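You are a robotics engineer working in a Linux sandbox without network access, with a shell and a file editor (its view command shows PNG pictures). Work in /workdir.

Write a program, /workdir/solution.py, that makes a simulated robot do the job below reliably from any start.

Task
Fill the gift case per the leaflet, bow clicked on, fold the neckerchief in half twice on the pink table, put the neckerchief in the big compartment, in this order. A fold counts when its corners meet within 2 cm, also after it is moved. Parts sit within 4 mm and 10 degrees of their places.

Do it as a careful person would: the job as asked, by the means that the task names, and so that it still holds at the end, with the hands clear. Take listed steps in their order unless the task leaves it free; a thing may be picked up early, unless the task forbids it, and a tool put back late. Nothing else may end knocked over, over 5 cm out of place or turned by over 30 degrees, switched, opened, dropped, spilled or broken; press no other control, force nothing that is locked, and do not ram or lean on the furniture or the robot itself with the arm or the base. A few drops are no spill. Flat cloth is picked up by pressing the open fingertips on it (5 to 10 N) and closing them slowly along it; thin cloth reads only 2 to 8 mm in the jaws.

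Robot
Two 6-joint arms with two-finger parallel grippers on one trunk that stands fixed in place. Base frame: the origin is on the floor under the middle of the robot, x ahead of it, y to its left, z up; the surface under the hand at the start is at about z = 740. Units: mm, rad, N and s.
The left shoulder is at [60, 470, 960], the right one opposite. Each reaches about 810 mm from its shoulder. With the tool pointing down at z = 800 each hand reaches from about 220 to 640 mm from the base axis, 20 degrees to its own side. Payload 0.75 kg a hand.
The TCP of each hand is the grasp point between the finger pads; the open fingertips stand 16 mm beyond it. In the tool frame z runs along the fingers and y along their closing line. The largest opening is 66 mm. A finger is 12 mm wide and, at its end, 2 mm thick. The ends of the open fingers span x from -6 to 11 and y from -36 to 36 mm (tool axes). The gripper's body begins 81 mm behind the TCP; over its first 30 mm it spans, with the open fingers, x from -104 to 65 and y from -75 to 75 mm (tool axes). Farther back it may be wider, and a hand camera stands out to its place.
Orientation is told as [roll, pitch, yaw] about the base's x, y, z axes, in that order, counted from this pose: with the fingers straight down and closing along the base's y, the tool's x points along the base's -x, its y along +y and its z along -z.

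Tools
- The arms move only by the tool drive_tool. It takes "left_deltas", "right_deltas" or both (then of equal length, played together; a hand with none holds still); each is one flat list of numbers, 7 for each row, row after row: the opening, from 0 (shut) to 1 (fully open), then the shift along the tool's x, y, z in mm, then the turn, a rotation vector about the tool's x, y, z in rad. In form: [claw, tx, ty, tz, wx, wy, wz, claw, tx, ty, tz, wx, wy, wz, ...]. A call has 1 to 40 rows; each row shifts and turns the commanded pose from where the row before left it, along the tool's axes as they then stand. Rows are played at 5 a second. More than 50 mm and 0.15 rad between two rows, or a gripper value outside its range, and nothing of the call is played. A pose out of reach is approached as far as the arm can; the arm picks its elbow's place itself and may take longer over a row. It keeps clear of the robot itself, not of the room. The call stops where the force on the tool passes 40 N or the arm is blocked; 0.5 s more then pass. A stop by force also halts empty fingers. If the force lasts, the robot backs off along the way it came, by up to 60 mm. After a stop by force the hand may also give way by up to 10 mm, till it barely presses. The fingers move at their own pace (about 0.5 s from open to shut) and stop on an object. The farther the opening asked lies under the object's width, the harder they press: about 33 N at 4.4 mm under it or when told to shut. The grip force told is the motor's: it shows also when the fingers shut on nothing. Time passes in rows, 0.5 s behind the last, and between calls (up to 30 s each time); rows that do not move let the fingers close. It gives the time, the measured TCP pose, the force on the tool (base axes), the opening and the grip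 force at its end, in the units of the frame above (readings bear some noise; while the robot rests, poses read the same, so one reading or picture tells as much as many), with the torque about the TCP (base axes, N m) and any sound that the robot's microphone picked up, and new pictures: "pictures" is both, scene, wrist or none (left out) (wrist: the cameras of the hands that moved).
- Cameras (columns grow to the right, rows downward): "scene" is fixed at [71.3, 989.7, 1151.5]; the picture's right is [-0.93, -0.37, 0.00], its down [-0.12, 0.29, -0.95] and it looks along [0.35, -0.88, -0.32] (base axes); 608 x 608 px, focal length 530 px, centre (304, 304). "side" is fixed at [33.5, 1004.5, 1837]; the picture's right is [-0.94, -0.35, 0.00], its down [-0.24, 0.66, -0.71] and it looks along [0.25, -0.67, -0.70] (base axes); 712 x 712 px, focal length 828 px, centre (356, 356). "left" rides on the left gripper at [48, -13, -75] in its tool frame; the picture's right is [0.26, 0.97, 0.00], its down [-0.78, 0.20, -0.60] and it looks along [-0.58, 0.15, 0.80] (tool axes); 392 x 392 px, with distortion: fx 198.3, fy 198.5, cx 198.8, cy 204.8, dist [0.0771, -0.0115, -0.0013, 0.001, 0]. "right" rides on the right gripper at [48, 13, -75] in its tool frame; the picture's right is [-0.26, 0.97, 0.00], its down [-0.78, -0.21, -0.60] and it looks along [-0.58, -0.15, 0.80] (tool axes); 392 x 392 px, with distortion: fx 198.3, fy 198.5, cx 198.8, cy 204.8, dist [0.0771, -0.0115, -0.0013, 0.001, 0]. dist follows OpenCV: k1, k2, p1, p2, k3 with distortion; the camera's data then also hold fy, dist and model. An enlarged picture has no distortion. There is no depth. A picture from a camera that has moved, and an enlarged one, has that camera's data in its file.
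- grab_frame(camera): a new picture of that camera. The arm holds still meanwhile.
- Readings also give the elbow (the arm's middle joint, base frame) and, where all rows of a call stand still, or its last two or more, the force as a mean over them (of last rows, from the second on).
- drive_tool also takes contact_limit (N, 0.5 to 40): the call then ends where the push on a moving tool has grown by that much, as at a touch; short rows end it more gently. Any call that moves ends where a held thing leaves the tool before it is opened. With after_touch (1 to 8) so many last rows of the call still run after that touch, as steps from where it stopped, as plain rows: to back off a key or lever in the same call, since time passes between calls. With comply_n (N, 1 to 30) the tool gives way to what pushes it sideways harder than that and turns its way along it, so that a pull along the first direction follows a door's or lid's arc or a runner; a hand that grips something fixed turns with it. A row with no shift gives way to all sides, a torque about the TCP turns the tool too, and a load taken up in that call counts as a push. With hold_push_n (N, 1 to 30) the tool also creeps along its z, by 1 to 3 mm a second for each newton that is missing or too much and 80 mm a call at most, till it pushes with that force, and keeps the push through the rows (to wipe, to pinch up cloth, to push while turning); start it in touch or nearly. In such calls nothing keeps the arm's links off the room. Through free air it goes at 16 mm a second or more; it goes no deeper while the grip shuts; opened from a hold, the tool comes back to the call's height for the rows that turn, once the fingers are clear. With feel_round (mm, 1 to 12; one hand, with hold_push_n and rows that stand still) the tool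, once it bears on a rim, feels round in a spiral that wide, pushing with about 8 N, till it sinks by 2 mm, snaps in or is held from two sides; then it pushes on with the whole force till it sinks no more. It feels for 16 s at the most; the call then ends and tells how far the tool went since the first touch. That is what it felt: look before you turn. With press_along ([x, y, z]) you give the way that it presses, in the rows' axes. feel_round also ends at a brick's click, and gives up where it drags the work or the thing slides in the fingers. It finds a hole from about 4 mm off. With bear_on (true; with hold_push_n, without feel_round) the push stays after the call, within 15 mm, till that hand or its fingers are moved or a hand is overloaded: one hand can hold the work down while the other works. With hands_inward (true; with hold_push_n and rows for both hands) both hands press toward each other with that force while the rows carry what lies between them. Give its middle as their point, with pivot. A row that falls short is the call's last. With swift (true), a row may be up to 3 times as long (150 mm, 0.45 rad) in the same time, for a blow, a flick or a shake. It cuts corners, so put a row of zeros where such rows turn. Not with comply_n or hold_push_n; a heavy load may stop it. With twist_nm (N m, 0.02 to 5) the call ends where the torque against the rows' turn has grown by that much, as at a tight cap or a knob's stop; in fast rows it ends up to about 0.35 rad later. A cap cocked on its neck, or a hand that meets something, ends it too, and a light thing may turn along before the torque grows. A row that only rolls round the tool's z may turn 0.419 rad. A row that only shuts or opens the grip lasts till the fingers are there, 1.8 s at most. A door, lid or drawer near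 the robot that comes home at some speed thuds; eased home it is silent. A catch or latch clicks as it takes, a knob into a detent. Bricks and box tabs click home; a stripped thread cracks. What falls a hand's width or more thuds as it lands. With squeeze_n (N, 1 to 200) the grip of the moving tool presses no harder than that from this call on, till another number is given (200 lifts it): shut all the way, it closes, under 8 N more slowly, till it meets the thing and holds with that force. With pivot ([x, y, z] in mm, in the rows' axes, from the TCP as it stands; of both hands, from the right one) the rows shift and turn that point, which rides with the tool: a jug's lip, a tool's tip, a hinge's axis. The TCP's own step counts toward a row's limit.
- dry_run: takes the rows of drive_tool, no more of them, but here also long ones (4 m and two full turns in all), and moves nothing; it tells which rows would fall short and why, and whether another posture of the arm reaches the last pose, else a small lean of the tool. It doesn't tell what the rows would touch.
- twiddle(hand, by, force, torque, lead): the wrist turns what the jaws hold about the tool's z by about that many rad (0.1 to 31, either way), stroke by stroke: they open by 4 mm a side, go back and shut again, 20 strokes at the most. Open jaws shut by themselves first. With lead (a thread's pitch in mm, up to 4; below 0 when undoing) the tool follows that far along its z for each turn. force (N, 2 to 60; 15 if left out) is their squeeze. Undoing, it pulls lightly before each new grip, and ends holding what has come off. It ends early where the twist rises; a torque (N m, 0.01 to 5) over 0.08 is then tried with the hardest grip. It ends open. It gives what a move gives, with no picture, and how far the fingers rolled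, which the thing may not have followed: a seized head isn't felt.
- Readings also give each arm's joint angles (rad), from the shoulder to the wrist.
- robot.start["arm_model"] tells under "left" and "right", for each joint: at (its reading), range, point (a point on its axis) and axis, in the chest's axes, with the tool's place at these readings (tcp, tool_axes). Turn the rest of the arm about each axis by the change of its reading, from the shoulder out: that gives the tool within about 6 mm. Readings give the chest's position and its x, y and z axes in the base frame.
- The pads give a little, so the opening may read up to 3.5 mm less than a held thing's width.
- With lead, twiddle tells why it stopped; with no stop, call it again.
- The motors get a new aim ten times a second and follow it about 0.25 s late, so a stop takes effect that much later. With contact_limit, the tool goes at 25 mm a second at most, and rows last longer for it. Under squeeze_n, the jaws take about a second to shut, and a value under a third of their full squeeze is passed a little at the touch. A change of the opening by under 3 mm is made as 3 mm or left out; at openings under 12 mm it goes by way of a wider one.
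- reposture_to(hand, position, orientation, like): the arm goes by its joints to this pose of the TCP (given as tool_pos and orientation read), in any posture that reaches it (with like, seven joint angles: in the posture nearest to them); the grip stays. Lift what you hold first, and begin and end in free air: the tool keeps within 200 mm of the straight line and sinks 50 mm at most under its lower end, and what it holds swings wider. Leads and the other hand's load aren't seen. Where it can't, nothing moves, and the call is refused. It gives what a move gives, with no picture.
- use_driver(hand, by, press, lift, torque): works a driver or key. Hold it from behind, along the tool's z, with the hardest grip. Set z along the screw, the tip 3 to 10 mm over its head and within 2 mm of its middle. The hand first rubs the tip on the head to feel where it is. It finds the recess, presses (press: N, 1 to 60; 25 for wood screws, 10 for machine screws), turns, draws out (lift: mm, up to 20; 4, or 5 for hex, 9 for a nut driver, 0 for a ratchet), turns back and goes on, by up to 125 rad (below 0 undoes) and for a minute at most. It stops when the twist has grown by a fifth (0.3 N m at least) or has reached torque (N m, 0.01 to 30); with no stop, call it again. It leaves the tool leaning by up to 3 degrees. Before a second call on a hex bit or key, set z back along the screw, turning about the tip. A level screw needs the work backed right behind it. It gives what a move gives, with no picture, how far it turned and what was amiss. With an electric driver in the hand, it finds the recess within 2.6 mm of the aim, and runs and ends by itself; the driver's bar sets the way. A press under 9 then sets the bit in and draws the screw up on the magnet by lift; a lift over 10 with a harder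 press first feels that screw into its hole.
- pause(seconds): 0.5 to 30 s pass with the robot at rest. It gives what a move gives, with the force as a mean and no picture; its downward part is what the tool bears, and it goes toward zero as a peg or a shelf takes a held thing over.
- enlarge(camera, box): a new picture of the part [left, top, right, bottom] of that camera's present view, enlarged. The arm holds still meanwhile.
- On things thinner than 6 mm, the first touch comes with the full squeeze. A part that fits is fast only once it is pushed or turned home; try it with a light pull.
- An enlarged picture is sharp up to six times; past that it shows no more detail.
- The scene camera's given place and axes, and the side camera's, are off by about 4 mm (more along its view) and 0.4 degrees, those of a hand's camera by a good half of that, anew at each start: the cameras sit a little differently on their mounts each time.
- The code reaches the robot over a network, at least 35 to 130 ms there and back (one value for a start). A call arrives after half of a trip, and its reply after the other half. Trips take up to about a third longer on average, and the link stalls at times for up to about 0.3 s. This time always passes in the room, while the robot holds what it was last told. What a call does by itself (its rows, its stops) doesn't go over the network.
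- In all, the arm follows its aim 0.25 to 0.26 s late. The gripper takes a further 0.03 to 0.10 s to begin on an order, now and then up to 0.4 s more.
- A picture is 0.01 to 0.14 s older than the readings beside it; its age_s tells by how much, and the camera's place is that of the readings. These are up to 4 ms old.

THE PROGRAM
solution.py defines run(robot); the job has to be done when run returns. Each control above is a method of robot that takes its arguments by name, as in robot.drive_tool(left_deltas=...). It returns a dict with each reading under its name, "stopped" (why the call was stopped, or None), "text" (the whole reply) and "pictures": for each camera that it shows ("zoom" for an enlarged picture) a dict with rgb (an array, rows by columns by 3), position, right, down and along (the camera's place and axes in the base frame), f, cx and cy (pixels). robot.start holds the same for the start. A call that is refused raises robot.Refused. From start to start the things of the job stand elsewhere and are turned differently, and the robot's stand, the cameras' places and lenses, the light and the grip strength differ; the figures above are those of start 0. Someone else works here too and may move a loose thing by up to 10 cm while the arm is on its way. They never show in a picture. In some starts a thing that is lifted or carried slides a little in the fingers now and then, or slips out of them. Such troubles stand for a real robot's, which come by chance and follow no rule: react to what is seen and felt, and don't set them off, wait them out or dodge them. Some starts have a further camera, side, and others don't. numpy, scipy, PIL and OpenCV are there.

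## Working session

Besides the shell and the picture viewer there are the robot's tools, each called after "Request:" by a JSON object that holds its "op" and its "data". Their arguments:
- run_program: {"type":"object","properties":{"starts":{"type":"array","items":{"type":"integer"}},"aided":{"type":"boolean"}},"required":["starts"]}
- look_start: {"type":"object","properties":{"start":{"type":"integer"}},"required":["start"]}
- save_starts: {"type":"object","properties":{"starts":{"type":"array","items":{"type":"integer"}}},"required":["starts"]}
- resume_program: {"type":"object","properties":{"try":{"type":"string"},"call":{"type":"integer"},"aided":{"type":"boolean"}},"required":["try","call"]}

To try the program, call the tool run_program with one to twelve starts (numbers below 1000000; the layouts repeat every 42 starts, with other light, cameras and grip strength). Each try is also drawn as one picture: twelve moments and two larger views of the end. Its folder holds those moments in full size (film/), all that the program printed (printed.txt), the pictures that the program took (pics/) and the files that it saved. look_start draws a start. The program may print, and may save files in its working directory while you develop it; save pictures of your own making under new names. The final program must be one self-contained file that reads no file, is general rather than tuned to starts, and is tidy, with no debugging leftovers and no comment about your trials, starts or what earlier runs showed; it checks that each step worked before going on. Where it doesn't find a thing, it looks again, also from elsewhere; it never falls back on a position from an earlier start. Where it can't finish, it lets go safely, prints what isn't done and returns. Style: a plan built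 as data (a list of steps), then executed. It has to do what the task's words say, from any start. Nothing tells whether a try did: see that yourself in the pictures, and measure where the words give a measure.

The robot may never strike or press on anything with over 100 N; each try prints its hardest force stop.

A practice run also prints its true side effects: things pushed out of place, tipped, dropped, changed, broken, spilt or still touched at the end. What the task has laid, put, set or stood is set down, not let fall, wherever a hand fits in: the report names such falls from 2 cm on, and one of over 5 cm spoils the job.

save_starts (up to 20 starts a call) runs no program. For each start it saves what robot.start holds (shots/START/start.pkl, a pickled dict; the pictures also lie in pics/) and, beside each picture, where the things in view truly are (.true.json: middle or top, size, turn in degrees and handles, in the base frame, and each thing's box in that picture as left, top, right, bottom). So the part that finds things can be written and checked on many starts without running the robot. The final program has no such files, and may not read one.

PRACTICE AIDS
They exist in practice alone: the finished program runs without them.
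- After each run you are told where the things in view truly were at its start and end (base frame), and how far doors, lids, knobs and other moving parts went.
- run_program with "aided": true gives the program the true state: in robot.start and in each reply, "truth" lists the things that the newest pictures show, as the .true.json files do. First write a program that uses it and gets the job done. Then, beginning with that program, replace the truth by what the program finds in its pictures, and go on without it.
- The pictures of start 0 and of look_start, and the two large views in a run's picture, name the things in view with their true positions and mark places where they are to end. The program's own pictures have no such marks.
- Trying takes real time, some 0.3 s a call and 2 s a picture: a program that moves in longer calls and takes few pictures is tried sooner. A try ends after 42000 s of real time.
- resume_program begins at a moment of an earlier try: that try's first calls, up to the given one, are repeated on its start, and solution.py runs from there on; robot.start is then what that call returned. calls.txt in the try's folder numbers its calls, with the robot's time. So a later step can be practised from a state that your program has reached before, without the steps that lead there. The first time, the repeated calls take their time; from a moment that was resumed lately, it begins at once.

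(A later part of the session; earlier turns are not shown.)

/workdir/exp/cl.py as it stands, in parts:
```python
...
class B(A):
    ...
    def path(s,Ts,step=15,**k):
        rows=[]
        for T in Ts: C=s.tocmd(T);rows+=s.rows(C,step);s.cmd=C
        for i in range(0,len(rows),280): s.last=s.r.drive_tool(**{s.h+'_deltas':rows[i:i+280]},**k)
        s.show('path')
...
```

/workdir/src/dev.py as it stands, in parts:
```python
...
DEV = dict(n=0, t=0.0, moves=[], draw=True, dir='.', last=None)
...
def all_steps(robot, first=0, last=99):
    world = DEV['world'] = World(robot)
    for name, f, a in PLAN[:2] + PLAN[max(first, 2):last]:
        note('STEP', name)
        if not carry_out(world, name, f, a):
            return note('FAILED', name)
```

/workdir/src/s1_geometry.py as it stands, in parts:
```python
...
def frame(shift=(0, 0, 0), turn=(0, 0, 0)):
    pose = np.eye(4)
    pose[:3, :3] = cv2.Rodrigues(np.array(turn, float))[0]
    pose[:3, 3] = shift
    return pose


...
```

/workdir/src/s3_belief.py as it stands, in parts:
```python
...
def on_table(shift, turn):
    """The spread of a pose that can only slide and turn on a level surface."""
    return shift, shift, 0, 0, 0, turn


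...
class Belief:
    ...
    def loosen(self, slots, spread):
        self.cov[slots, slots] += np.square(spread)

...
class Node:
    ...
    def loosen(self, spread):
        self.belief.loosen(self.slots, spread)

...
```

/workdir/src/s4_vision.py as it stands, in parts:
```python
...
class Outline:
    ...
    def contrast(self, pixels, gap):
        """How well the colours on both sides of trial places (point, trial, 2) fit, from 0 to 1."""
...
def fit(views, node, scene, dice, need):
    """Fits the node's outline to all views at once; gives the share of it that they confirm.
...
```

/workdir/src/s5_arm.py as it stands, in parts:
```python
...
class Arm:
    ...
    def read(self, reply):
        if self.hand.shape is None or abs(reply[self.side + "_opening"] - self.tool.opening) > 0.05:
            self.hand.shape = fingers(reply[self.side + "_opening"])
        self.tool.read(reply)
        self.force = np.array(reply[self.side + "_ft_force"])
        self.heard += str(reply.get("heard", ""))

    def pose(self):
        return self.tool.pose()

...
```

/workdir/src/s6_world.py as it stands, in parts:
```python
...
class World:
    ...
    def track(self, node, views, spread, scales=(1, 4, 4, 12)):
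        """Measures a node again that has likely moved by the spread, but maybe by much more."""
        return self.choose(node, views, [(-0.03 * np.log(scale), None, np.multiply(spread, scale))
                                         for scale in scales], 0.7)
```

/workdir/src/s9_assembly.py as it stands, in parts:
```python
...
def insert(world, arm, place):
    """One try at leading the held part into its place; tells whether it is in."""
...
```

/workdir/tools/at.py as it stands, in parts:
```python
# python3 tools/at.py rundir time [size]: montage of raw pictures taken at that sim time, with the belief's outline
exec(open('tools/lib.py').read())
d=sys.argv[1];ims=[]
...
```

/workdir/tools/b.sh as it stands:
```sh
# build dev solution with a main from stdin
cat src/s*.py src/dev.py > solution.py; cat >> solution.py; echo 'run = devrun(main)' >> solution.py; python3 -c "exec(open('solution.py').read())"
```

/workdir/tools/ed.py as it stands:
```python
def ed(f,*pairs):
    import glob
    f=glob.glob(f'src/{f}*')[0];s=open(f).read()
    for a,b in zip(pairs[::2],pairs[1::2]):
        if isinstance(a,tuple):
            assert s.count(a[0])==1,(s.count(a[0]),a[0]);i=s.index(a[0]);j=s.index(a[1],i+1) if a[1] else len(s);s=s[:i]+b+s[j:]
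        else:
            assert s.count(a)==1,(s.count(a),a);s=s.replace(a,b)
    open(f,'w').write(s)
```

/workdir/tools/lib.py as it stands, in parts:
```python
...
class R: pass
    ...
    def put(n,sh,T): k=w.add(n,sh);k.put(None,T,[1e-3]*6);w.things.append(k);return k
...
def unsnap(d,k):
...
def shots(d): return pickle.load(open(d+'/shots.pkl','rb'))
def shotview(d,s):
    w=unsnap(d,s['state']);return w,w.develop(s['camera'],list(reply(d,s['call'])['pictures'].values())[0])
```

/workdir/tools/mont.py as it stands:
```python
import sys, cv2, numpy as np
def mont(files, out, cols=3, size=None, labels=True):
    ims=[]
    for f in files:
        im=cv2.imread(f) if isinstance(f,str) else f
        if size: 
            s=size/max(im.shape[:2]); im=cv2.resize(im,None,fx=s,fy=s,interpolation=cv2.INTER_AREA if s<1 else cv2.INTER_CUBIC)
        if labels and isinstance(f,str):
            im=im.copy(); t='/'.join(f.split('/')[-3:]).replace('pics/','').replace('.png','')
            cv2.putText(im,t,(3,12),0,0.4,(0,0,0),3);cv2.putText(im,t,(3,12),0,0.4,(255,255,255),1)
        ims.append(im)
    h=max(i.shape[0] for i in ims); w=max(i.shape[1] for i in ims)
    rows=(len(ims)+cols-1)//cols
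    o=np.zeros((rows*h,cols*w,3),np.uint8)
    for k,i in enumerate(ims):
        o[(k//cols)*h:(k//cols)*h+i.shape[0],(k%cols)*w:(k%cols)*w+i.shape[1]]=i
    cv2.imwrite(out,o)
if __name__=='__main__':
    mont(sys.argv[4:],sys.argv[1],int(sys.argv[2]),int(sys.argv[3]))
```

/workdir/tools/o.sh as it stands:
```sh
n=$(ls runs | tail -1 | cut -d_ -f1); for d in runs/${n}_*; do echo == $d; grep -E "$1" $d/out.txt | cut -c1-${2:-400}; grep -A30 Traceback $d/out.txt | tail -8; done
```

View /workdir/tmp/m.png

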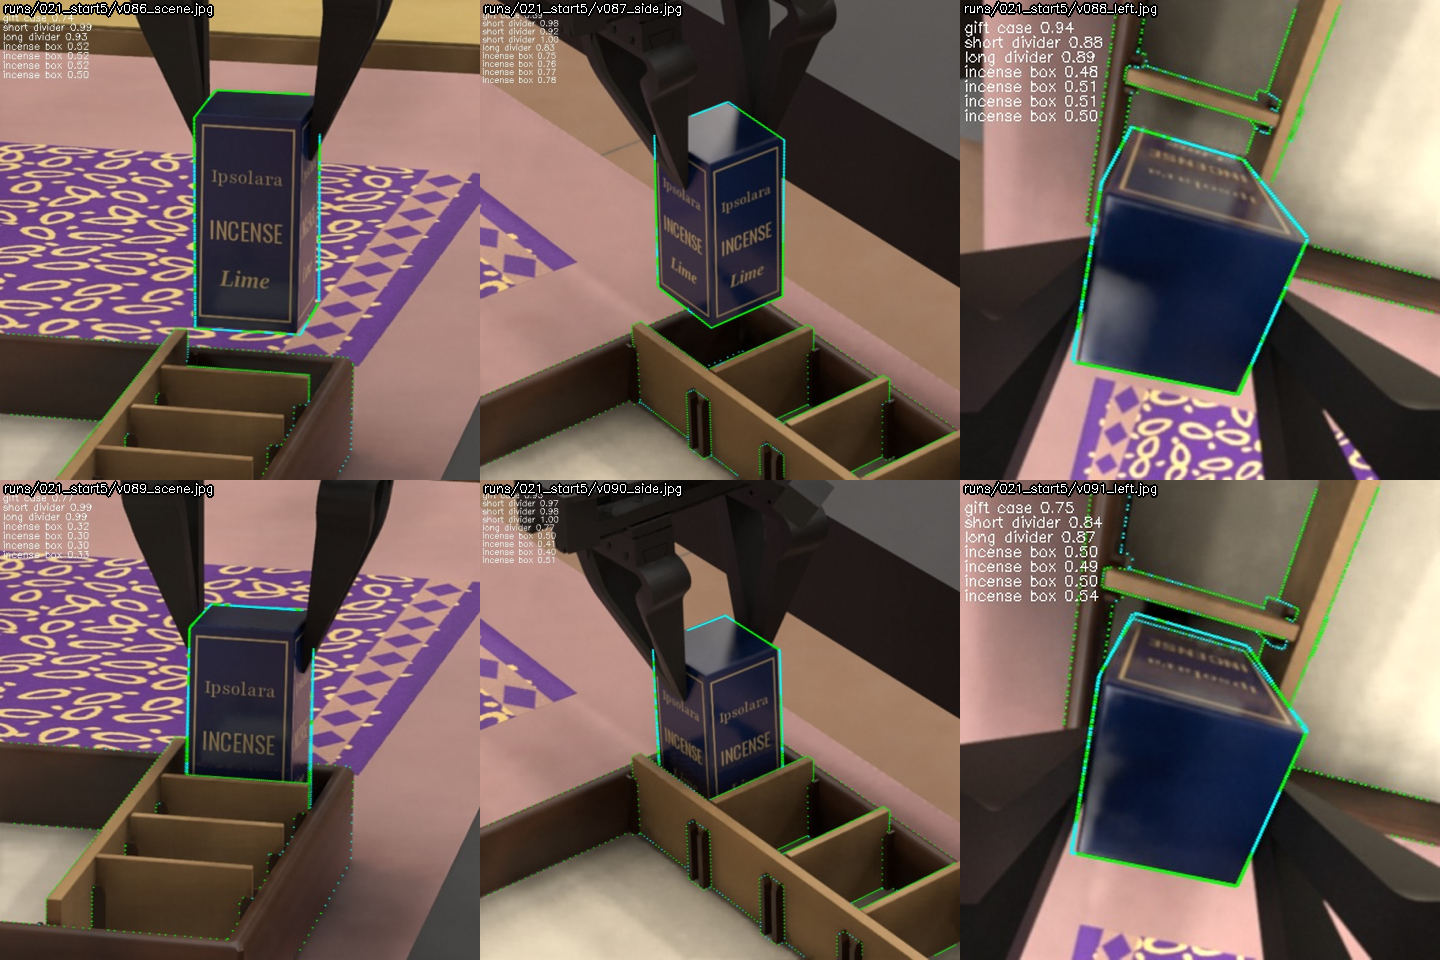

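```bash
cd /workdir; cat > tmp/tr.py <<'E'
exec(open('tools/lib.py').read())
DEV['draw']=False
def note(*a): pass
d=sys.argv[1];S=shots(d);G={}
for s in S: G.setdefault(s['state']['t'],[]).append(s)
o=[]
for t,g in G.items():
    if g[0]['state']['arms']['left'][4] is None: continue
    if '-n' in sys.argv: g=[s for s in g if s['camera']!='side']
    V=[shotview(d,s)[1] for s in g];w=unsnap(d,g[0]['state']);a=w.arms['left'];p=a.held
    w.track(w.case,V,on_table(.8,.006));p.loosen(p.kind.slip);good=w.fit(V,p,9)
    p.put(None,frame((25,25,0))@p.pose(),(3,3,3,.05,.05,.05));bad=w.fit(V,p,9)
    o.append('%s %.2f/%.2f'%(p.name[:3],good,bad))
print(*o)
E
python3 tmp/tr.py runs/021_start5; python3 - <<'E'
import sys;sys.path.insert(0,'tools')
from ed import ed
ed('s4','''        quality = ((here >= before) & (here > after)) * np.clip(here / 6, 0, 1) * self.contrast(pixels[:, 2:-2], 2.2)
''','''        contrast = np.maximum(self.contrast(pixels[:, 2:-2], 2.2), 0.1)
        quality = ((here >= before) & (here > after)) * np.clip(here / 6, 0, 1) * contrast
''','''            shares.append(outline.trust @ ((quality > 0.25) & (abs(misses) < 2.5 * noise)) / outline.trust.sum())
''','''            confirmed = np.where(quality > 0.25, abs(misses) < 2.5 * noise, 0.5 * (quality > 0.05) * (abs(misses) < noise))
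            shares.append(outline.trust @ confirmed / outline.trust.sum())
''')
E
python3 tmp/tr.py runs/021_start5;  python3 tmp/tr.py runs/021_start5 -n
```

```text
lon 0.84/0.12 lon 0.83/0.09 sho 0.88/0.22 sho 0.84/0.24 sho 0.87/0.17 sho 0.87/0.22 sho 0.88/0.25 sho 0.88/0.22 inc 0.64/0.21 inc 0.45/0.21 inc 0.71/0.17 inc 0.68/0.19 inc 0.66/0.19 inc 0.48/0.17 soa 0.93/0.17 soa 0.84/0.17 amb 0.82/0.18 amb 0.74/0.15 ros 0.78/0.15 ros 0.84/0.18 gre 0.75/0.21 gre 0.69/0.14 red 0.81/0.09 red 0.84/0.10
lon 0.86/0.15 lon 0.85/0.14 sho 0.90/0.25 sho 0.87/0.25 sho 0.91/0.22 sho 0.90/0.24 sho 0.89/0.30 sho 0.90/0.23 inc 0.69/0.22 inc 0.54/0.24 inc 0.74/0.18 inc 0.69/0.20 inc 0.71/0.22 inc 0.55/0.20 soa 0.94/0.21 soa 0.88/0.20 amb 0.87/0.20 amb 0.83/0.18 ros 0.84/0.19 ros 0.88/0.23 gre 0.84/0.23 gre 0.80/0.18 red 0.83/0.12 red 0.87/0.16
lon 0.83/0.14 lon 0.86/0.14 sho 0.87/0.38 sho 0.84/0.23 sho 0.85/0.33 sho 0.89/0.17 sho 0.86/0.40 sho 0.90/0.29 inc 0.63/0.19 inc 0.54/0.30 inc 0.76/0.19 inc 0.66/0.21 inc 0.67/0.19 inc 0.57/0.18 soa 0.91/0.27 soa 0.88/0.20 amb 0.84/0.19 amb 0.80/0.21 ros 0.83/0.25 ros 0.86/0.21 gre 0.79/0.31 gre 0.74/0.25 red 0.81/0.18 red 0.86/0.18
```

```bash
cd /workdir; cat tools/csim.py; sed -n 1,200p exp/cl.py | cut -c1-220 | head -70; sh tools/b.sh <<'E'
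def main(robot): all_steps(robot)
E
```

```text
import numpy as np, mujoco, cv2, time
class Sim:
    def __init__(s,n=13,mu=0.4,mc=0.4,young=0,th=0.001,damp=0.0,mass=0.015,dt=0.002,sr=0.004,extra='',c=(0,0),yaw=0):
        s.n=n;sp=0.34/(n-1);s.dt=dt
        el=f'<elasticity young="{young}" poisson="0" thickness="{th}" elastic2d="bend" damping="{damp}"/>' if young else ''
        xml=f'''<mujoco><option timestep="{dt}" solver="CG" iterations="60" tolerance="1e-7" integrator="implicitfast" jacobian="sparse"/><size memory="100M"/>
<worldbody><geom type="plane" size="1 1 .1" friction="{mu}" priority="1" solref="0.004 1"/>{extra}
<flexcomp name="c" type="grid" dim="2" count="{n} {n} 1" spacing="{sp} {sp} {sp}" radius="0.001" mass="{mass}" pos="{c[0]/1e3} {c[1]/1e3} 0.001" euler="0 0 {yaw}">
<edge equality="true" solref="{sr} 1" solimp="0.95 0.99 0.001"/><contact selfcollide="auto" friction="{mc}" condim="3" solref="0.004 1" internal="false"/>{el}</flexcomp></worldbody>
<equality>'''+''.join(f'<connect body1="c_0" anchor="0 0 0" active="false" solref="0.004 1" solimp="0.99 0.999 0.001"/>' for i in range(24))+'</equality></mujoco>'
        s.m=mujoco.MjModel.from_xml_string(xml);s.m.dof_damping[:]=mass/n/n*8;s.d=mujoco.MjData(s.m);mujoco.mj_forward(s.m,s.d)
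        s.eq=list(np.where(s.m.eq_type==mujoco.mjtEq.mjEQ_CONNECT)[0]);s.held={};s.at={};s.ims=[]
    def X(s): return s.d.flexvert_xpos.reshape(s.n,s.n,3)*1e3
    def corners(s): X=s.X();return np.array([X[0,-1],X[0,0],X[-1,0],X[-1,-1]])
    def grab(s,h,nodes,gather=0):
        X=s.X();p=np.mean([X[i,j] for i,j in nodes],0);s.at[h]=p;s.held[h]=[]
        for i,j in nodes:
            e=s.eq.pop();s.m.eq_obj1id[e]=s.m.flex_vertbodyid[(i%s.n)*s.n+j%s.n];s.m.eq_data[e,:3]=0;s.m.eq_data[e,3:6]=X[i,j]/1e3;s.d.eq_active[e]=1;s.held[h].append([e,X[i,j]-p])
        if gather:
            for k in range(20):
                for a in s.held[h]: a[1]=a[1]*(1-gather)**0.05
                s.move({},0.03)
        return p
    def drop(s,h):
        for e,o in s.held.pop(h): s.d.eq_active[e]=0;s.eq.append(e)
        s.at.pop(h)
    def move(s,tg,T=None,v=200):
        p0=dict(s.at);T=T or max(np.linalg.norm(tg[h]-p0[h]) for h in tg)/v;N=max(1,int(T/s.dt))
        for k in range(N):
            for h in tg: s.at[h]=p0[h]+(np.array(tg[h])-p0[h])*(k+1)/N
            for h in s.held:
                for e,o in s.held[h]: s.m.eq_data[e,3:6]=(s.at[h]+o)/1e3
            mujoco.mj_step(s.m,s.d)
    def snap(s,tag='',W=300,ctr=(0,0),el=0.9,lines=()):
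        X=s.X();n=s.n;im=np.full((W,W,3),235,np.uint8);sc=W/560
        pr=lambda P:np.stack([W/2+(P[...,0]-ctr[0])*sc,W*0.58-((P[...,1]-ctr[1])*np.sin(el)+P[...,2]*np.cos(el))*sc],-1)
        for L in [[[-170,-170,0],[170,-170,0],[170,170,0],[-170,170,0]],*lines]: cv2.polylines(im,[pr(np.array(L)).astype(np.int32)],True,(170,170,170))
        P=X.reshape(-1,3)[s.m.flex_elem.reshape(-1,3)];N=np.cross(P[:,1]-P[:,0],P[:,2]-P[:,0]);N/=np.linalg.norm(N,axis=1)[:,None];v=np.array([0,-np.cos(el),np.sin(el)])
        zb=np.full((W,W),-1e9);yy,xx=np.mgrid[:W,:W]
        for p,nn in zip(P,N):
            u=pr(p);A=np.c_[u,np.ones(3)]
            if abs(np.linalg.det(A))<1e-2: continue
            x0,y0=np.clip(u.min(0).astype(int),0,W);x1,y1=np.clip(u.max(0).astype(int)+2,0,W);sl=np.s_[y0:y1,x0:x1]
            b=np.stack([xx[sl],yy[sl],np.ones_like(xx[sl])],-1)@np.linalg.inv(A);z=b@(p@v);m=(b>=0).all(-1)&(z>zb[sl]);zb[sl][m]=z[m]
            im[sl][m]=np.array((220,120,150) if nn@v>0 else (90,190,240))*(0.45+0.55*abs(nn@[0.4,-0.3,0.87]))*np.where(b.min(-1)<0.04,0.8,1)[m][:,None]
        for q in s.corners(): cv2.circle(im,tuple(pr(q).astype(int)),2,(0,0,255),-1)
        for q in s.at.values(): cv2.line(im,tuple(pr(q).astype(int)),tuple(pr(q+[0,0,80]).astype(int)),(0,0,0),2)
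        cv2.putText(im,tag,(3,12),0,0.4,(0,0,0),1);s.ims.append(im)
CAL={(1,'right'):([-0.25,1.24,-0.36,0.92,-0.12,0.87],[0,-0.04,-0.03,-0.38,-0.3,0],[0.56,-1.53,4.21]),(1,'left'):([1.6,0.45,-0.53,-4.95,0.3,1.26],[0,-0.03,0.01,-0.49,-0.08,0],[-0.53,4.1,1.12])}
def app(T,P): return np.asarray(P)@T[:3,:3].T+T[:3,3]
def grav(h,q):
    C=chain(h,q);ms=[(0.8,app(C[1],[20,0,220])),(0.7,app(C[3],[0,0,170])),(0.9,app(C[5],[-10,0,-110]))];first=[1,3,5]
    return np.array([sum(np.cross(p-C[i][:3,3],[0,0,-9.81e-3*m])@(C[i][:3,:3]@AX[i]) for (m,p),f in zip(ms,first) if f>=i) for i in range(6)])
def tip(p,yaw=0,lean=0): return fr(p,(0,0,yaw))@fr(r=(0,-lean,0))@pose([0,0,0])@fr((-4.5,0,-16))
class B(A):
    def tocmd(s,T):
        o,c,b=CAL[(1,s.h)];q=ik(s.h,fr(-np.array(b))@T);return fk(s.h,q-np.radians(o)-np.radians(c)*grav(s.h,q))
    def true(s):
        o,c,b=CAL[(1,s.h)];q=ik(s.h,s.read());return fr(b)@fk(s.h,q+np.radians(o)+np.radians(c)*grav(s.h,q))
    def tipat(s): return app(s.true(),[4.5,0,16])
    def to(s,T,**k): return s.go(s.tocmd(T),**k)
    def path(s,Ts,step=15,**k):
        rows=[]
        for T in Ts: C=s.tocmd(T);rows+=s.rows(C,step);s.cmd=C
        for i in range(0,len(rows),280): s.last=s.r.drive_tool(**{s.h+'_deltas':rows[i:i+280]},**k)
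        s.show('path')
    def pinch(s,p,yaw,lean=0,op=40,push=7):
        s.g=op/66;s.to(tip([*p,800],yaw,lean));s.sync(tip([*p,790],yaw,lean));s.to(tip([*p,741],yaw,lean),step=8)
        rows=[s.g,0,0,0,0,0,0]*5
        for g in np.linspace(s.g,0,10): rows+=[float(g),0,0,0,0,0,0]
        s.g=0;s.last=s.r.drive_tool(**{s.h+'_deltas':rows},hold_push_n=push);s.show('pinch');print(s.tipat(),[l for l in s.last['text'].split('\n') if not l.startswith(('left_','right_','chest'))])
    def sync(s,T):
        C=s.tocmd(T);t=s.last['time_s'];s.last=s.r.reposture_to(hand=s.h,position=C[:3,3].tolist(),orientation=Rot.from_matrix(C[:3,:3]@R0).as_euler('xyz').tolist());s.cmd=C;s.show(' t sync %.1f'%t)
    def see(s,tag=''):
        r=s.r.grab_frame(camera='side');t=[t for t in r['truth'] if t['name']=='neckerchief'][0];print('SEE',tag,np.array(t['own_corners']).astype(int).tolist(),t.get('lies_open'),t['top_z'],s.last[s.h+'_opening'],{k:v f
import contextlib
def run(robot):
  with contextlib.redirect_stdout(open('out.txt','w',buffering=1)):
    try: main(robot)
    finally: save()
def unit(v): return v/np.linalg.norm(v)
def hp(p,d,roll=0,lean=0,side=0,flip=None):
    """fingertip middle at p, closing along d; roll>0: the hand leans toward d. side: offset of p along d on the closing line"""
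    yaw=np.arctan2(d[1],d[0])-np.pi/2;sg=1
    rad=np.arctan2(p[1]+470,p[0]-60)
    if (np.cos(yaw-rad)<0 if flip is None else flip): yaw+=np.pi;sg=-1
    return fr(p,(0,0,yaw))@fr(r=(-sg*roll,0,0))@fr(r=(0,-lean,0))@pose([0,0,0])@fr((-4.5,-sg*side,-16))
def shot(R,p,r=90,cams=('scene',)):
    for cam in cams:
        c=R.r.start['pictures'][cam];W=c['rgb'].shape[0];d=np.array([*p[:2],760.])-c['position'];z=d@c['along']
        u=np.array([c['cx']+c['f']*d@c['right']/z,c['cy']+c['f']*d@c['down']/z]);h=r*c['f']/z;u=np.clip(u,h,W-h)
        R.zoom([int(u[0]-h),int(u[1]-h),int(u[0]-h)+int(2*h),int(u[1]-h)+int(2*h)],'z',cam)
def pinch2(R,outer,d,op,push=8,lean=0,flip=None,n=10):
    """outer finger at outer, inner finger op along d and kept still"""
    p=outer+d*op/2;R.g=op/66;R.to(hp([*p,800],d,0,lean,0,flip));R.sync(hp([*p,790],d,0,lean,0,flip));R.to(hp([*p,750],d,0,lean,0,flip),step=10)
    e=np.r_[p-R.tipat()[:2],0];T=fr(e)@hp([*p,741],d,0,lean,0,flip);R.to(T,step=5)
    sg=np.sign(T[:2,1]@d);rows=[R.g,0,0,0,0,0,0]*5
    for g in np.linspace(R.g,0,n+1)[1:]: rows+=[float(g),0,float(sg*op/2/n),0,0,0,0]
    R.g=0;R.last=R.r.drive_tool(right_deltas=rows+[0]*7,hold_push_n=push);R.cmd=R.cmd@fr((0,sg*op/2,0));R.show('pinch');print('  tip off',(R.tipat()[:2]-outer-d*op).round(1))
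```

Request:
{"op": "run_program", "data": {"starts": [7,8,11,13,21]}}

```text
start 7: the program ran to its end; ended at 516 s after 400 calls; force stops 0; side effects: none; picture: runs/022_start7/film.png
truly, at the start (base frame, mm): long divider middle [415.0, 202.0, 765.0], turned 0.0 degrees; short divider middle [285.0, 333.0, 765.0], turned -90.0 degrees; short divider middle [285.0, 297.0, 765.0], turned -90.0 degrees; short divider middle [285.0, 261.0, 765.0], turned -90.0 degrees; greeting card middle [285.0, 369.0, 767.0], turned 0.0 degrees; soap box middle [471.0, 279.0, 779.0], turned 174.0 degrees; rose water bottle middle [379.0, 380.0, 785.0], turned -135.0 degrees; amber oil bottle middle [669.0, 220.0, 785.0], turned -114.0 degrees; incense box middle [470.0, 474.0, 779.0], turned -65.0 degrees; red bow middle [510.0, 358.0, 752.0], turned -21.0 degrees; neckerchief middle [431.0, -298.0, 740.0], its own corners [[276.0, -114.0, 740.0], [247.0, -453.0, 740.0], [586.0, -482.0, 740.0], [615.0, -143.0, 740.0]], 100% lying open; pink table top [580.0, -70.0, 740.0], turned -90.0 degrees; big compartment top [447.0, 45.0, 746.0], turned -90.0 degrees; gift case middle [415.0, 45.0, 765.0], turned -90.0 degrees
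truly, at the end (base frame, mm): long divider middle [316.0, 66.0, 765.0], turned -90.0 degrees; short divider middle [287.0, 116.0, 765.0], turned -90.0 degrees; short divider middle [287.0, 66.0, 765.0], turned -90.0 degrees; short divider middle [287.0, 16.0, 765.0], turned -90.0 degrees; greeting card middle [533.0, 4.0, 799.0], turned 90.0 degrees; soap box middle [287.0, 142.0, 785.0], turned 90.0 degrees; rose water bottle middle [287.0, 91.0, 791.0], turned 168.0 degrees; amber oil bottle middle [287.0, 40.0, 791.0], turned -159.0 degrees; incense box middle [286.0, -10.0, 785.0], turned 180.0 degrees; red bow middle [534.0, 65.0, 788.0], turned -45.0 degrees; neckerchief middle [431.0, -298.0, 740.0], its own corners [[276.0, -114.0, 740.0], [247.0, -453.0, 740.0], [586.0, -482.0, 740.0], [615.0, -143.0, 740.0]], 100% lying open; pink table top [580.0, -70.0, 740.0], turned -90.0 degrees; big compartment top [427.0, 65.0, 746.0], turned -90.0 degrees; gift case middle [395.0, 65.0, 765.0], turned -90.0 degrees; gift case leaflet middle [771.0, -46.0, 873.0], turned -81.0 degrees

start 8: the program ran to its end; ended at 476 s after 364 calls; force stops 0; side effects: none; picture: runs/022_start8/film.png
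truly, at the start (base frame, mm): long divider middle [415.0, 202.0, 765.0], turned 0.0 degrees; short divider middle [285.0, 333.0, 765.0], turned -90.0 degrees; short divider middle [285.0, 297.0, 765.0], turned -90.0 degrees; short divider middle [285.0, 261.0, 765.0], turned -90.0 degrees; greeting card middle [285.0, 369.0, 767.0], turned 0.0 degrees; soap box middle [547.0, 302.0, 779.0], turned -98.0 degrees; rose water bottle middle [600.0, 227.0, 785.0], turned 114.0 degrees; amber oil bottle middle [311.0, 457.0, 785.0], turned -39.0 degrees; incense box middle [390.0, 319.0, 779.0], turned -162.0 degrees; red bow middle [669.0, 400.0, 752.0], turned 19.0 degrees; neckerchief middle [445.0, -333.0, 740.0], its own corners [[258.0, -181.0, 740.0], [293.0, -520.0, 740.0], [632.0, -485.0, 740.0], [597.0, -146.0, 740.0]], 100% lying open; pink table top [580.0, -70.0, 740.0], turned -90.0 degrees; big compartment top [447.0, 45.0, 746.0], turned -90.0 degrees; gift case middle [415.0, 45.0, 765.0], turned -90.0 degrees
truly, at the end (base frame, mm): long divider middle [318.0, 66.0, 765.0], turned -90.0 degrees; short divider middle [289.0, 116.0, 765.0], turned -90.0 degrees; short divider middle [288.0, 66.0, 765.0], turned -89.0 degrees; short divider middle [288.0, 16.0, 765.0], turned -89.0 degrees; greeting card middle [534.0, 7.0, 799.0], turned 90.0 degrees; soap box middle [289.0, 141.0, 785.0], turned 179.0 degrees; rose water bottle middle [289.0, 92.0, 791.0], turned 69.0 degrees; amber oil bottle middle [288.0, 40.0, 791.0], turned -101.0 degrees; incense box middle [289.0, -10.0, 785.0], turned 90.0 degrees; red bow middle [535.0, 66.0, 788.0], turned 0.0 degrees; neckerchief middle [445.0, -333.0, 740.0], its own corners [[258.0, -181.0, 740.0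], [293.0, -520.0, 740.0], [632.0, -485.0, 740.0], [597.0, -146.0, 740.0]], 100% lying open; big compartment top [428.0, 66.0, 746.0], turned -90.0 degrees; gift case middle [396.0, 66.0, 765.0], turned -90.0 degrees; gift case leaflet middle [758.0, 120.0, 873.0], turned -88.0 degrees

start 11: the program ran to its end; ended at 497 s after 394 calls; force stops 0; side effects: none; picture: runs/022_start11/film.png
truly, at the start (base frame, mm): long divider middle [415.0, 202.0, 765.0], turned 0.0 degrees; short divider middle [285.0, 333.0, 765.0], turned -90.0 degrees; short divider middle [285.0, 297.0, 765.0], turned -90.0 degrees; short divider middle [285.0, 261.0, 765.0], turned -90.0 degrees; greeting card middle [285.0, 369.0, 767.0], turned 0.0 degrees; soap box middle [551.0, 257.0, 779.0], turned 176.0 degrees; rose water bottle middle [300.0, 423.0, 785.0], turned -16.0 degrees; amber oil bottle middle [443.0, 290.0, 785.0], turned -166.0 degrees; incense box middle [514.0, 453.0, 779.0], turned 153.0 degrees; red bow middle [519.0, 362.0, 752.0], turned -11.0 degrees; neckerchief middle [414.0, -343.0, 740.0], its own corners [[303.0, -130.0, 740.0], [201.0, -454.0, 740.0], [525.0, -556.0, 740.0], [627.0, -232.0, 740.0]], 100% lying open; pink table top [580.0, -70.0, 740.0], turned -90.0 degrees; big compartment top [447.0, 45.0, 746.0], turned -90.0 degrees; gift case middle [415.0, 45.0, 765.0], turned -90.0 degrees; gift case leaflet middle [750.0, 93.0, 873.0], turned -73.0 degrees
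truly, at the end (base frame, mm): long divider middle [315.0, 66.0, 765.0], turned -89.0 degrees; short divider middle [284.0, 115.0, 765.0], turned -89.0 degrees; short divider middle [286.0, 66.0, 765.0], turned -89.0 degrees; short divider middle [286.0, 15.0, 765.0], turned -88.0 degrees; greeting card middle [533.0, 13.0, 799.0], turned 92.0 degrees; soap box middle [284.0, 141.0, 785.0], turned -179.0 degrees; rose water bottle middle [285.0, 89.0, 791.0], turned -69.0 degrees; amber oil bottle middle [285.0, 40.0, 791.0], turned 148.0 degrees; incense box middle [287.0, -11.0, 785.0], turned 92.0 degrees; red bow middle [532.0, 72.0, 788.0], turned -44.0 degrees; neckerchief middle [414.0, -343.0, 740.0], its own corners [[303.0, -130.0, 740.0], [201.0, -454.0, 740.0], [525.0, -556.0, 740.0], [627.0, -232.0, 740.0]], 100% lying open; pink table top [580.0, -70.0, 740.0], turned -90.0 degrees; big compartment top [425.0, 69.0, 746.0], turned -89.0 degrees; gift case middle [393.0, 69.0, 765.0], turned -89.0 degrees; gift case leaflet middle [750.0, 93.0, 873.0], turned -73.0 degrees

start 13: the program ran to its end; ended at 495 s after 376 calls; force stops 0; side effects: none; picture: runs/022_start13/film.png
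truly, at the start (base frame, mm): long divider middle [415.0, 402.0, 765.0], turned 0.0 degrees; short divider middle [285.0, 533.0, 765.0], turned -90.0 degrees; short divider middle [285.0, 497.0, 765.0], turned -90.0 degrees; short divider middle [285.0, 461.0, 765.0], turned -90.0 degrees; greeting card middle [285.0, 569.0, 767.0], turned 0.0 degrees; soap box middle [598.0, 546.0, 779.0], turned -62.0 degrees; rose water bottle middle [697.0, 503.0, 785.0], turned 34.0 degrees; amber oil bottle middle [260.0, 632.0, 785.0], turned 33.0 degrees; incense box middle [504.0, 476.0, 779.0], turned -95.0 degrees; red bow middle [374.0, 537.0, 752.0], turned -26.0 degrees; neckerchief middle [421.0, -114.0, 740.0], its own corners [[224.0, 24.0, 740.0], [283.0, -311.0, 740.0], [618.0, -252.0, 740.0], [559.0, 83.0, 740.0]], 100% lying open; pink table top [580.0, 130.0, 740.0], turned -90.0 degrees; big compartment top [447.0, 245.0, 746.0], turned -90.0 degrees; gift case middle [415.0, 245.0, 765.0], turned -90.0 degrees
truly, at the end (base frame, mm): long divider middle [336.0, 244.0, 765.0], turned -90.0 degrees; short divider middle [307.0, 294.0, 765.0], turned -90.0 degrees; short divider middle [306.0, 245.0, 765.0], turned -90.0 degrees; short divider middle [307.0, 195.0, 765.0], turned -90.0 degrees; greeting card middle [554.0, 185.0, 799.0], turned -90.0 degrees; soap box middle [309.0, 319.0, 785.0], turned -91.0 degrees; rose water bottle middle [309.0, 269.0, 791.0], turned -56.0 degrees; amber oil bottle middle [307.0, 219.0, 791.0], turned -74.0 degrees; incense box middle [307.0, 169.0, 785.0], turned 180.0 degrees; red bow middle [554.0, 245.0, 788.0], turned -136.0 degrees; neckerchief middle [421.0, -114.0, 740.0], its own corners [[224.0, 24.0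, 740.0], [283.0, -311.0, 740.0], [618.0, -252.0, 740.0], [559.0, 83.0, 740.0]], 100% lying open; pink table top [580.0, 130.0, 740.0], turned -90.0 degrees; big compartment top [447.0, 245.0, 746.0], turned -90.0 degrees; gift case middle [415.0, 245.0, 765.0], turned -90.0 degrees; gift case leaflet middle [780.0, 177.0, 873.0], turned -103.0 degrees; card clip middle [370.0, -910.0, 765.0], turned -90.0 degrees

start 21: the program ran to its end; ended at 457 s after 361 calls; force stops 0; side effects: none; picture: runs/022_start21/film.png
truly, at the start (base frame, mm): long divider middle [330.0, 277.0, 759.0], turned 5.0 degrees; short divider middle [285.0, 383.0, 765.0], turned -90.0 degrees; short divider middle [285.0, 347.0, 765.0], turned -90.0 degrees; short divider middle [285.0, 311.0, 765.0], turned -90.0 degrees; greeting card middle [285.0, 419.0, 767.0], turned 0.0 degrees; soap box middle [527.0, 305.0, 779.0], turned -95.0 degrees; rose water bottle middle [595.0, 329.0, 785.0], turned 92.0 degrees; amber oil bottle middle [574.0, 458.0, 785.0], turned -176.0 degrees; incense box middle [556.0, 392.0, 779.0], turned 60.0 degrees; red bow middle [470.0, 395.0, 752.0], turned -157.0 degrees; neckerchief middle [376.0, -246.0, 740.0], its own corners [[205.0, -77.0, 740.0], [207.0, -417.0, 740.0], [547.0, -415.0, 740.0], [545.0, -75.0, 740.0]], 100% lying open; pink table top [580.0, -20.0, 740.0], turned -90.0 degrees; big compartment top [447.0, 95.0, 746.0], turned -90.0 degrees; gift case middle [415.0, 95.0, 765.0], turned -90.0 degrees
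truly, at the end (base frame, mm): long divider middle [337.0, 97.0, 765.0], turned -90.0 degrees; short divider middle [307.0, 147.0, 765.0], turned -90.0 degrees; short divider middle [307.0, 96.0, 765.0], turned -90.0 degrees; short divider middle [307.0, 46.0, 765.0], turned -90.0 degrees; greeting card middle [553.0, 35.0, 799.0], turned 90.0 degrees; soap box middle [307.0, 171.0, 785.0], turned 180.0 degrees; rose water bottle middle [309.0, 121.0, 791.0], turned 30.0 degrees; amber oil bottle middle [306.0, 71.0, 791.0], turned 128.0 degrees; incense box middle [308.0, 20.0, 785.0], turned 0.0 degrees; red bow middle [554.0, 95.0, 788.0], turned 180.0 degrees; neckerchief middle [376.0, -246.0, 740.0], its own corners [[205.0, -77.0, 740.0], [207.0, -417.0, 740.0], [547.0, -415.0, 740.0], [545.0, -75.0, 740.0]], 100% lying open; pink table top [580.0, -20.0, 740.0], turned -90.0 degrees; big compartment top [447.0, 95.0, 746.0], turned -90.0 degrees; gift case middle [415.0, 96.0, 765.0], turned -90.0 degrees; gift case leaflet middle [790.0, 73.0, 873.0], turned -79.0 degrees
```

```bash
cd /workdir; sh tools/o.sh 'RETRY|TROUBLE|STOP|GONE|FAILED|push|real' 120
```

```text
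== runs/022_start11
105 RETRY long divider
160 RETRY short divider
real 605.6198511123657 cpu 91.949483193
== runs/022_start13
280 STOP stopped in row 8 (left hand): the held thing left the tool; the commanded pose is now the measured one ["left j
280 TROUBLE the arm was stopped
491 push 10 -0.04 [ 4.7 -2.6 12.8] snap
real 592.624076128006 cpu 90.22082502
== runs/022_start21
436 RETRY red bow
452 push 10 -0.20 [ 2.  -1.4 14. ] snap
real 566.8481328487396 cpu 77.988876259
== runs/022_start7
423 TROUBLE it does not sit right
499 RETRY red bow
512 push 10 0.62 [ 1.7 -0.8  9.5] snap
real 623.1710739135742 cpu 91.411918721
== runs/022_start8
107 RETRY long divider
471 push 10 0.15 [ 3.3 -2.8 13.3] snap
real 587.7778525352478 cpu 87.809165821
```

```bash
cd /workdir; grep -v candidate runs/022_start13/out.txt | grep -B6 -A8 "^280 STOP" | cut -c1-330; grep -B14 "^423 TROUBLE" runs/022_start7/out.txt | cut -c1-120; grep -v candidate runs/022_start11/out.txt | tail -5| cut -c1-120
```

```text
256 SEATED incen True [-0.4 -0.5 -0.3] 0.38 true None
256 STEP soap box
260 take soap box left 0.59 [  7.8  49.3  60.4   0.   70.3 -20.4] 0.00
272 settle 0 [-0.8  0.3 -1.6] [ 2.7 -2.   1.9]
274 settle 0 [ 0.1 -0.8 -0.2] [-2.6  0.2 -2. ]
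274 gripped 37.70
280 STOP stopped in row 8 (left hand): the held thing left the tool; the commanded pose is now the measured one ["left joints allow a turn about the tool's z of: [3.491, -2.618]", 'stopped in row 8 (left hand): the held thing left the tool; the commanded pose is now the measured one']
soap box: the arm was stopped
280 TROUBLE the arm was stopped
299 take soap box left 0.58 [  5.7  47.3  64.2   0.   68.5 -18.1] 0.00
313 settle 2 [ 0.5 -0.6  1.9] [-5.  -3.8 -1.9]
315 settle 0 [ 0.  -0.4  0.7] [-2.9  1.9  1.1]
315 gripped 37.70
322 held [ 0.6 -0.3  0.2  0.4 -0.5 -0.7]
326 settle 1 [ 0.4  0.7 -0.6] [ 2.9  0.1 -1.1]
413 settle 1 [ 0.1  0.1 -0.9] [1.1 3.4 0.7]
418 entered [ 0.3 -0.9  0.1] [ 6.1 -2.9 -1.4]
418 candidate gift case [396.5  66.  740. ] -0.00 0.77
418 candidate greeting card [535.3   4.4 804.3] -0.00 0.85
418 held [-0.  -0.1 -0.   0.1  0.1 -0.1]
418 misfit [-0.7 -0.7  5.3] 0.73
420 down [ 0.9 -0.8  1.7] [-7.4  5.2  2.2] 
423 candidate gift case [396.6  65.7 740. ] -0.00 0.75
423 candidate greeting card [536.6   2.  799.9] -0.00 0.63
423 candidate greeting card [536.5   2.1 800.4] -0.04 0.63
423 candidate greeting card [536.4   2.3 800.8] -0.04 0.62
423 candidate greeting card [536.4   2.9 801.9] -0.07 0.59
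423 SEATED greet True [-3.  -1.7  0.9] 1.22 true None
greeting card: it does not sit right
423 TROUBLE it does not sit right
492 held [ 0.3 -0.1 -0.9  0.   0.4  0. ]
492 misfit [-0.1  0.4  2. ] 0.44
494 down [0.5 0.6 0.7] [ 0.   0.5 10.3] snap
497 SEATED red b True [0.2 0.1 0.8] 0.79 true None
real 605.6198511123657 cpu 91.949483193
```

```bash
cd /workdir; ls runs | tr '\n' ' '; for r in 010 011 012 013; do echo; echo == $r; grep SEE runs/${r}_start*/out.txt | cut -c1-200; done; ls runs/012_start1/pics/*.png | tr '\n' ' '; sed -n '/^def main/,$p' runs/012_start1/solution.py | cut -c1-250
```

```text
002_start0 003_start1 004_start1 004_start11 004_start17 004_start5 004_start6 005_start1 005_start6 005_start8 006_start1 006_start6 008_start1 009_start1 010_start1 011_start1 012_start1 013_start1 014_start1 015_start0 015_start1 015_start10 015_start13 016_start0 016_start6 017_start0 017_start1 017_start6 018_start0 018_start1 018_start2 018_start6 019_start3 019_start5 019_start7 020_start0 020_start5 020_start7 021_start11 021_start13 021_start21 021_start3 021_start5 021_start7 021_start8 021_start9 022_start11 022_start13 022_start21 022_start7 022_start8 
== 010
SEE  [[257, -75, 740], [234, -414, 740], [573, -437, 740], [596, -98, 740]] 1.0 740.0 66.0 {}
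SEE lift [[280, -104, 740], [259, -444, 740], [562, -425, 740], [619, -127, 740]] 1.0 744.0 0.0 {}
SEE end [[287, -110, 740], [264, -450, 740], [569, -434, 741], [626, -135, 740]] 1.0 744.0 20.0 {}
SEE lift [[260, -132, 740], [279, -425, 772], [536, -459, 741], [598, -161, 740]] 0.96 797.0 1.6 {}
SEE end [[260, -131, 740], [277, -432, 740], [537, -459, 741], [599, -161, 740]] 0.97 766.0 19.5 {}
SEE lift [[273, -146, 740], [262, -415, 740], [523, -439, 741], [580, -140, 740]] 0.95 765.0 0.0 {}
SEE end [[273, -146, 740], [261, -415, 740], [523, -439, 741], [580, -140, 740]] 0.95 765.0 20.0 {}
SEE lift [[296, -169, 740], [278, -437, 740], [506, -421, 765], [603, -170, 740]] 0.89 778.0 1.8 {}
SEE end [[291, -164, 740], [275, -432, 742], [504, -418, 744], [598, -164, 740]] 0.89 769.0 19.8 {}
SEE lift [[274, -176, 740], [281, -420, 773], [483, -434, 744], [580, -180, 740]] 0.86 806.0 1.8 {}
SEE end [[273, -177, 742], [267, -436, 740], [485, -434, 744], [580, -180, 740]] 0.88 773.0 19.8 {}

== 011
SEE  [[257, -75, 740], [234, -414, 740], [573, -437, 740], [596, -98, 740]] 1.0 740.0 66.0 {}

== 012
SEE  [[257, -75, 740], [234, -414, 740], [573, -437, 740], [596, -98, 740]] 1.0 740.0 66.0 {}
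SEE arc [[303, -82, 740], [182, -400, 739], [403, -392, 839], [609, -210, 761]] 0.78 860.0 1.8 {}
SEE arc [[321, -85, 740], [174, -359, 669], [261, -388, 746], [460, -199, 755]] 0.6 773.0 1.8 {}
SEE end [[321, -85, 740], [174, -359, 669], [260, -390, 754], [460, -199, 754]] 0.6 770.0 26.8 {}
SEE  [[321, -85, 740], [174, -359, 669], [260, -390, 754], [460, -199, 754]] 0.6 770.0 26.8 {}
SEE arc [[327, -45, 787], [168, -311, 684], [260, -344, 753], [369, -166, 831]] 0.46 858.0 1.8 {}
SEE arc [[327, -45, 787], [168, -311, 684], [260, -344, 753], [369, -166, 831]] 0.46 858.0 1.8 {}
SEE end [[327, -62, 777], [167, -314, 684], [263, -345, 753], [423, -145, 753]] 0.57 777.0 26.0 {}
SEE  [[327, -62, 777], [167, -314, 684], [263, -345, 753], [423, -145, 753]] 0.57 777.0 26.0 {}

== 013
SEE  [[257, -75, 740], [234, -414, 740], [573, -437, 740], [596, -98, 740]] 1.0 740.0 66.0 {}
SEE  [[257, -75, 740], [234, -415, 740], [574, -437, 740], [596, -98, 740]] 1.0 740.0 60.6 {}
SEE  [[256, -81, 740], [242, -421, 740], [581, -436, 740], [596, -96, 740]] 1.0 740.0 45.5 {}
SEE  [[256, -88, 740], [250, -428, 740], [590, -435, 740], [596, -95, 740]] 1.0 740.0 28.6 {}
SEE  [[257, -97, 740], [260, -437, 740], [597, -435, 740], [597, -95, 740]] 1.0 740.0 11.7 {}
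SEE  [[257, -104, 740], [267, -444, 740], [597, -436, 740], [597, -96, 740]] 1.0 740.0 0.0 {}
SEE  [[258, -102, 740], [263, -442, 740], [595, -437, 740], [598, -97, 740]] 1.0 740.0 0.0 {}
SEE  [[258, -102, 740], [263, -442, 740], [595, -437, 740], [598, -97, 740]] 1.0 740.0 0.0 {}
SEE  [[258, -102, 740], [263, -442, 740], [595, -437, 740], [598, -97, 740]] 1.0 740.0 20.0 {}
SEE  [[258, -102, 740], [263, -442, 740], [595, -437, 740], [598, -97, 740]] 1.0 740.0 20.0 {}
runs/012_start1/pics/000_left.png runs/012_start1/pics/000_right.png runs/012_start1/pics/000_scene.png runs/012_start1/pics/000_side.png runs/012_start1/pics/001_side.png runs/012_start1/pics/010_zoom.png runs/012_start1/pics/012_side.png runs/012_start1/pics/013_zoom.png runs/012_start1/pics/016_side.png runs/012_start1/pics/017_zoom.png runs/012_start1/pics/021_side.png runs/012_start1/pics/022_zoom.png runs/012_start1/pics/025_side.png runs/012_start1/pics/032_zoom.png runs/012_start1/pics/035_side.png runs/012_start1/pics/036_zoom.png runs/012_start1/pics/038_side.png runs/012_start1/pics/039_zoom.png runs/012_start1/pics/043_side.png runs/012_start1/pics/044_zoom.png runs/012_start1/pics/046_side.png def main(robot):
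    L=B(robot,'left');R=B(robot,'right')
    c=R.see()[:,:2];m=c.mean(0)
    R.to(tip([400,-400,900]))
    d=unit(m-c[2])
    pinch2(R,c[2]+7*d,d,45,flip=False);shot(R,c[2],70)
    carry(R,c[2]+52*d,c[1]+35*unit(m-c[1]),d,np.pi/2,flip=False)
    R.to(tip([400,-300,900]))
    c=R.see()[:,:2]
    d=unit(unit(c[0]-c[3])+unit(c[2]-c[3]))
    pinch2(R,c[3]+7*d,d,45,flip=True);shot(R,c[3],70)
    carry(R,c[3]+52*d,c[0]+35*unit(m-c[0]),d,-np.pi/2,flip=True)
    R.to(tip([400,-600,1000]));R.see()
```

```bash
cd /workdir; d=runs/012_start1/pics; python3 tools/mont.py tmp/m.png 3 520 $d/010_zoom.png $d/013_zoom.png $d/022_zoom.png $(ls runs/014_start1/pics/*zoom.png | tail -3); grep SEE runs/014_start1/out.txt | cut -c1-200; sed -n '/^def main/,$p' runs/014_start1/solution.py | cut -c1-250
```

```text
def main(robot):
    L=B(robot,'left');R=B(robot,'right')
    L.to(tip([270,380,870],0,0.0));L.zoom(tag='items')
    L.to(tip([285,400,850],-1.57,0));L.zoom(tag='card1')
    L.to(tip([285,340,830],1.57,0));L.zoom(tag='card2')
    L.to(tip([400,300,900]))
    for yaw in(0,1.57):
        R.to(tip([400,-400,800],yaw));zm(R,'scene',[400,-400,920],170,'hand');zm(R,'side',[400,-400,920],170,'hand')
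    R.g=0;R.to(tip([450,-520,800]));zm(R,'scene',[345,400,785],90,'bottles')
    R.to(tip([450,-520,750]))
    for z in (744,740,736,732,728,724,720,716): R.to(tip([450,-520,z]),step=2,still=3,tag='press')
    R.to(tip([450,-520,850]));R.sync(tip([450,-520,860]))
    L.g=0;L.to(tip([400,100,850]));L.to(tip([400,125,764]),step=10)
    for y in(130,135,140,145,150,155): L.to(tip([400,y,764]),step=2,still=3,tag='case')
    L.to(tip([400,120,764]));L.to(tip([400,120,880]));L.sync(tip([400,120,870]));L.to(tip([540,202,850]));L.to(tip([540,202,747]),step=10)
    for x in(535,530,525,520,515): L.to(tip([x,202,747]),step=2,still=3,tag='rack')
    L.to(tip([545,202,750]));L.to(tip([545,202,850]))
```

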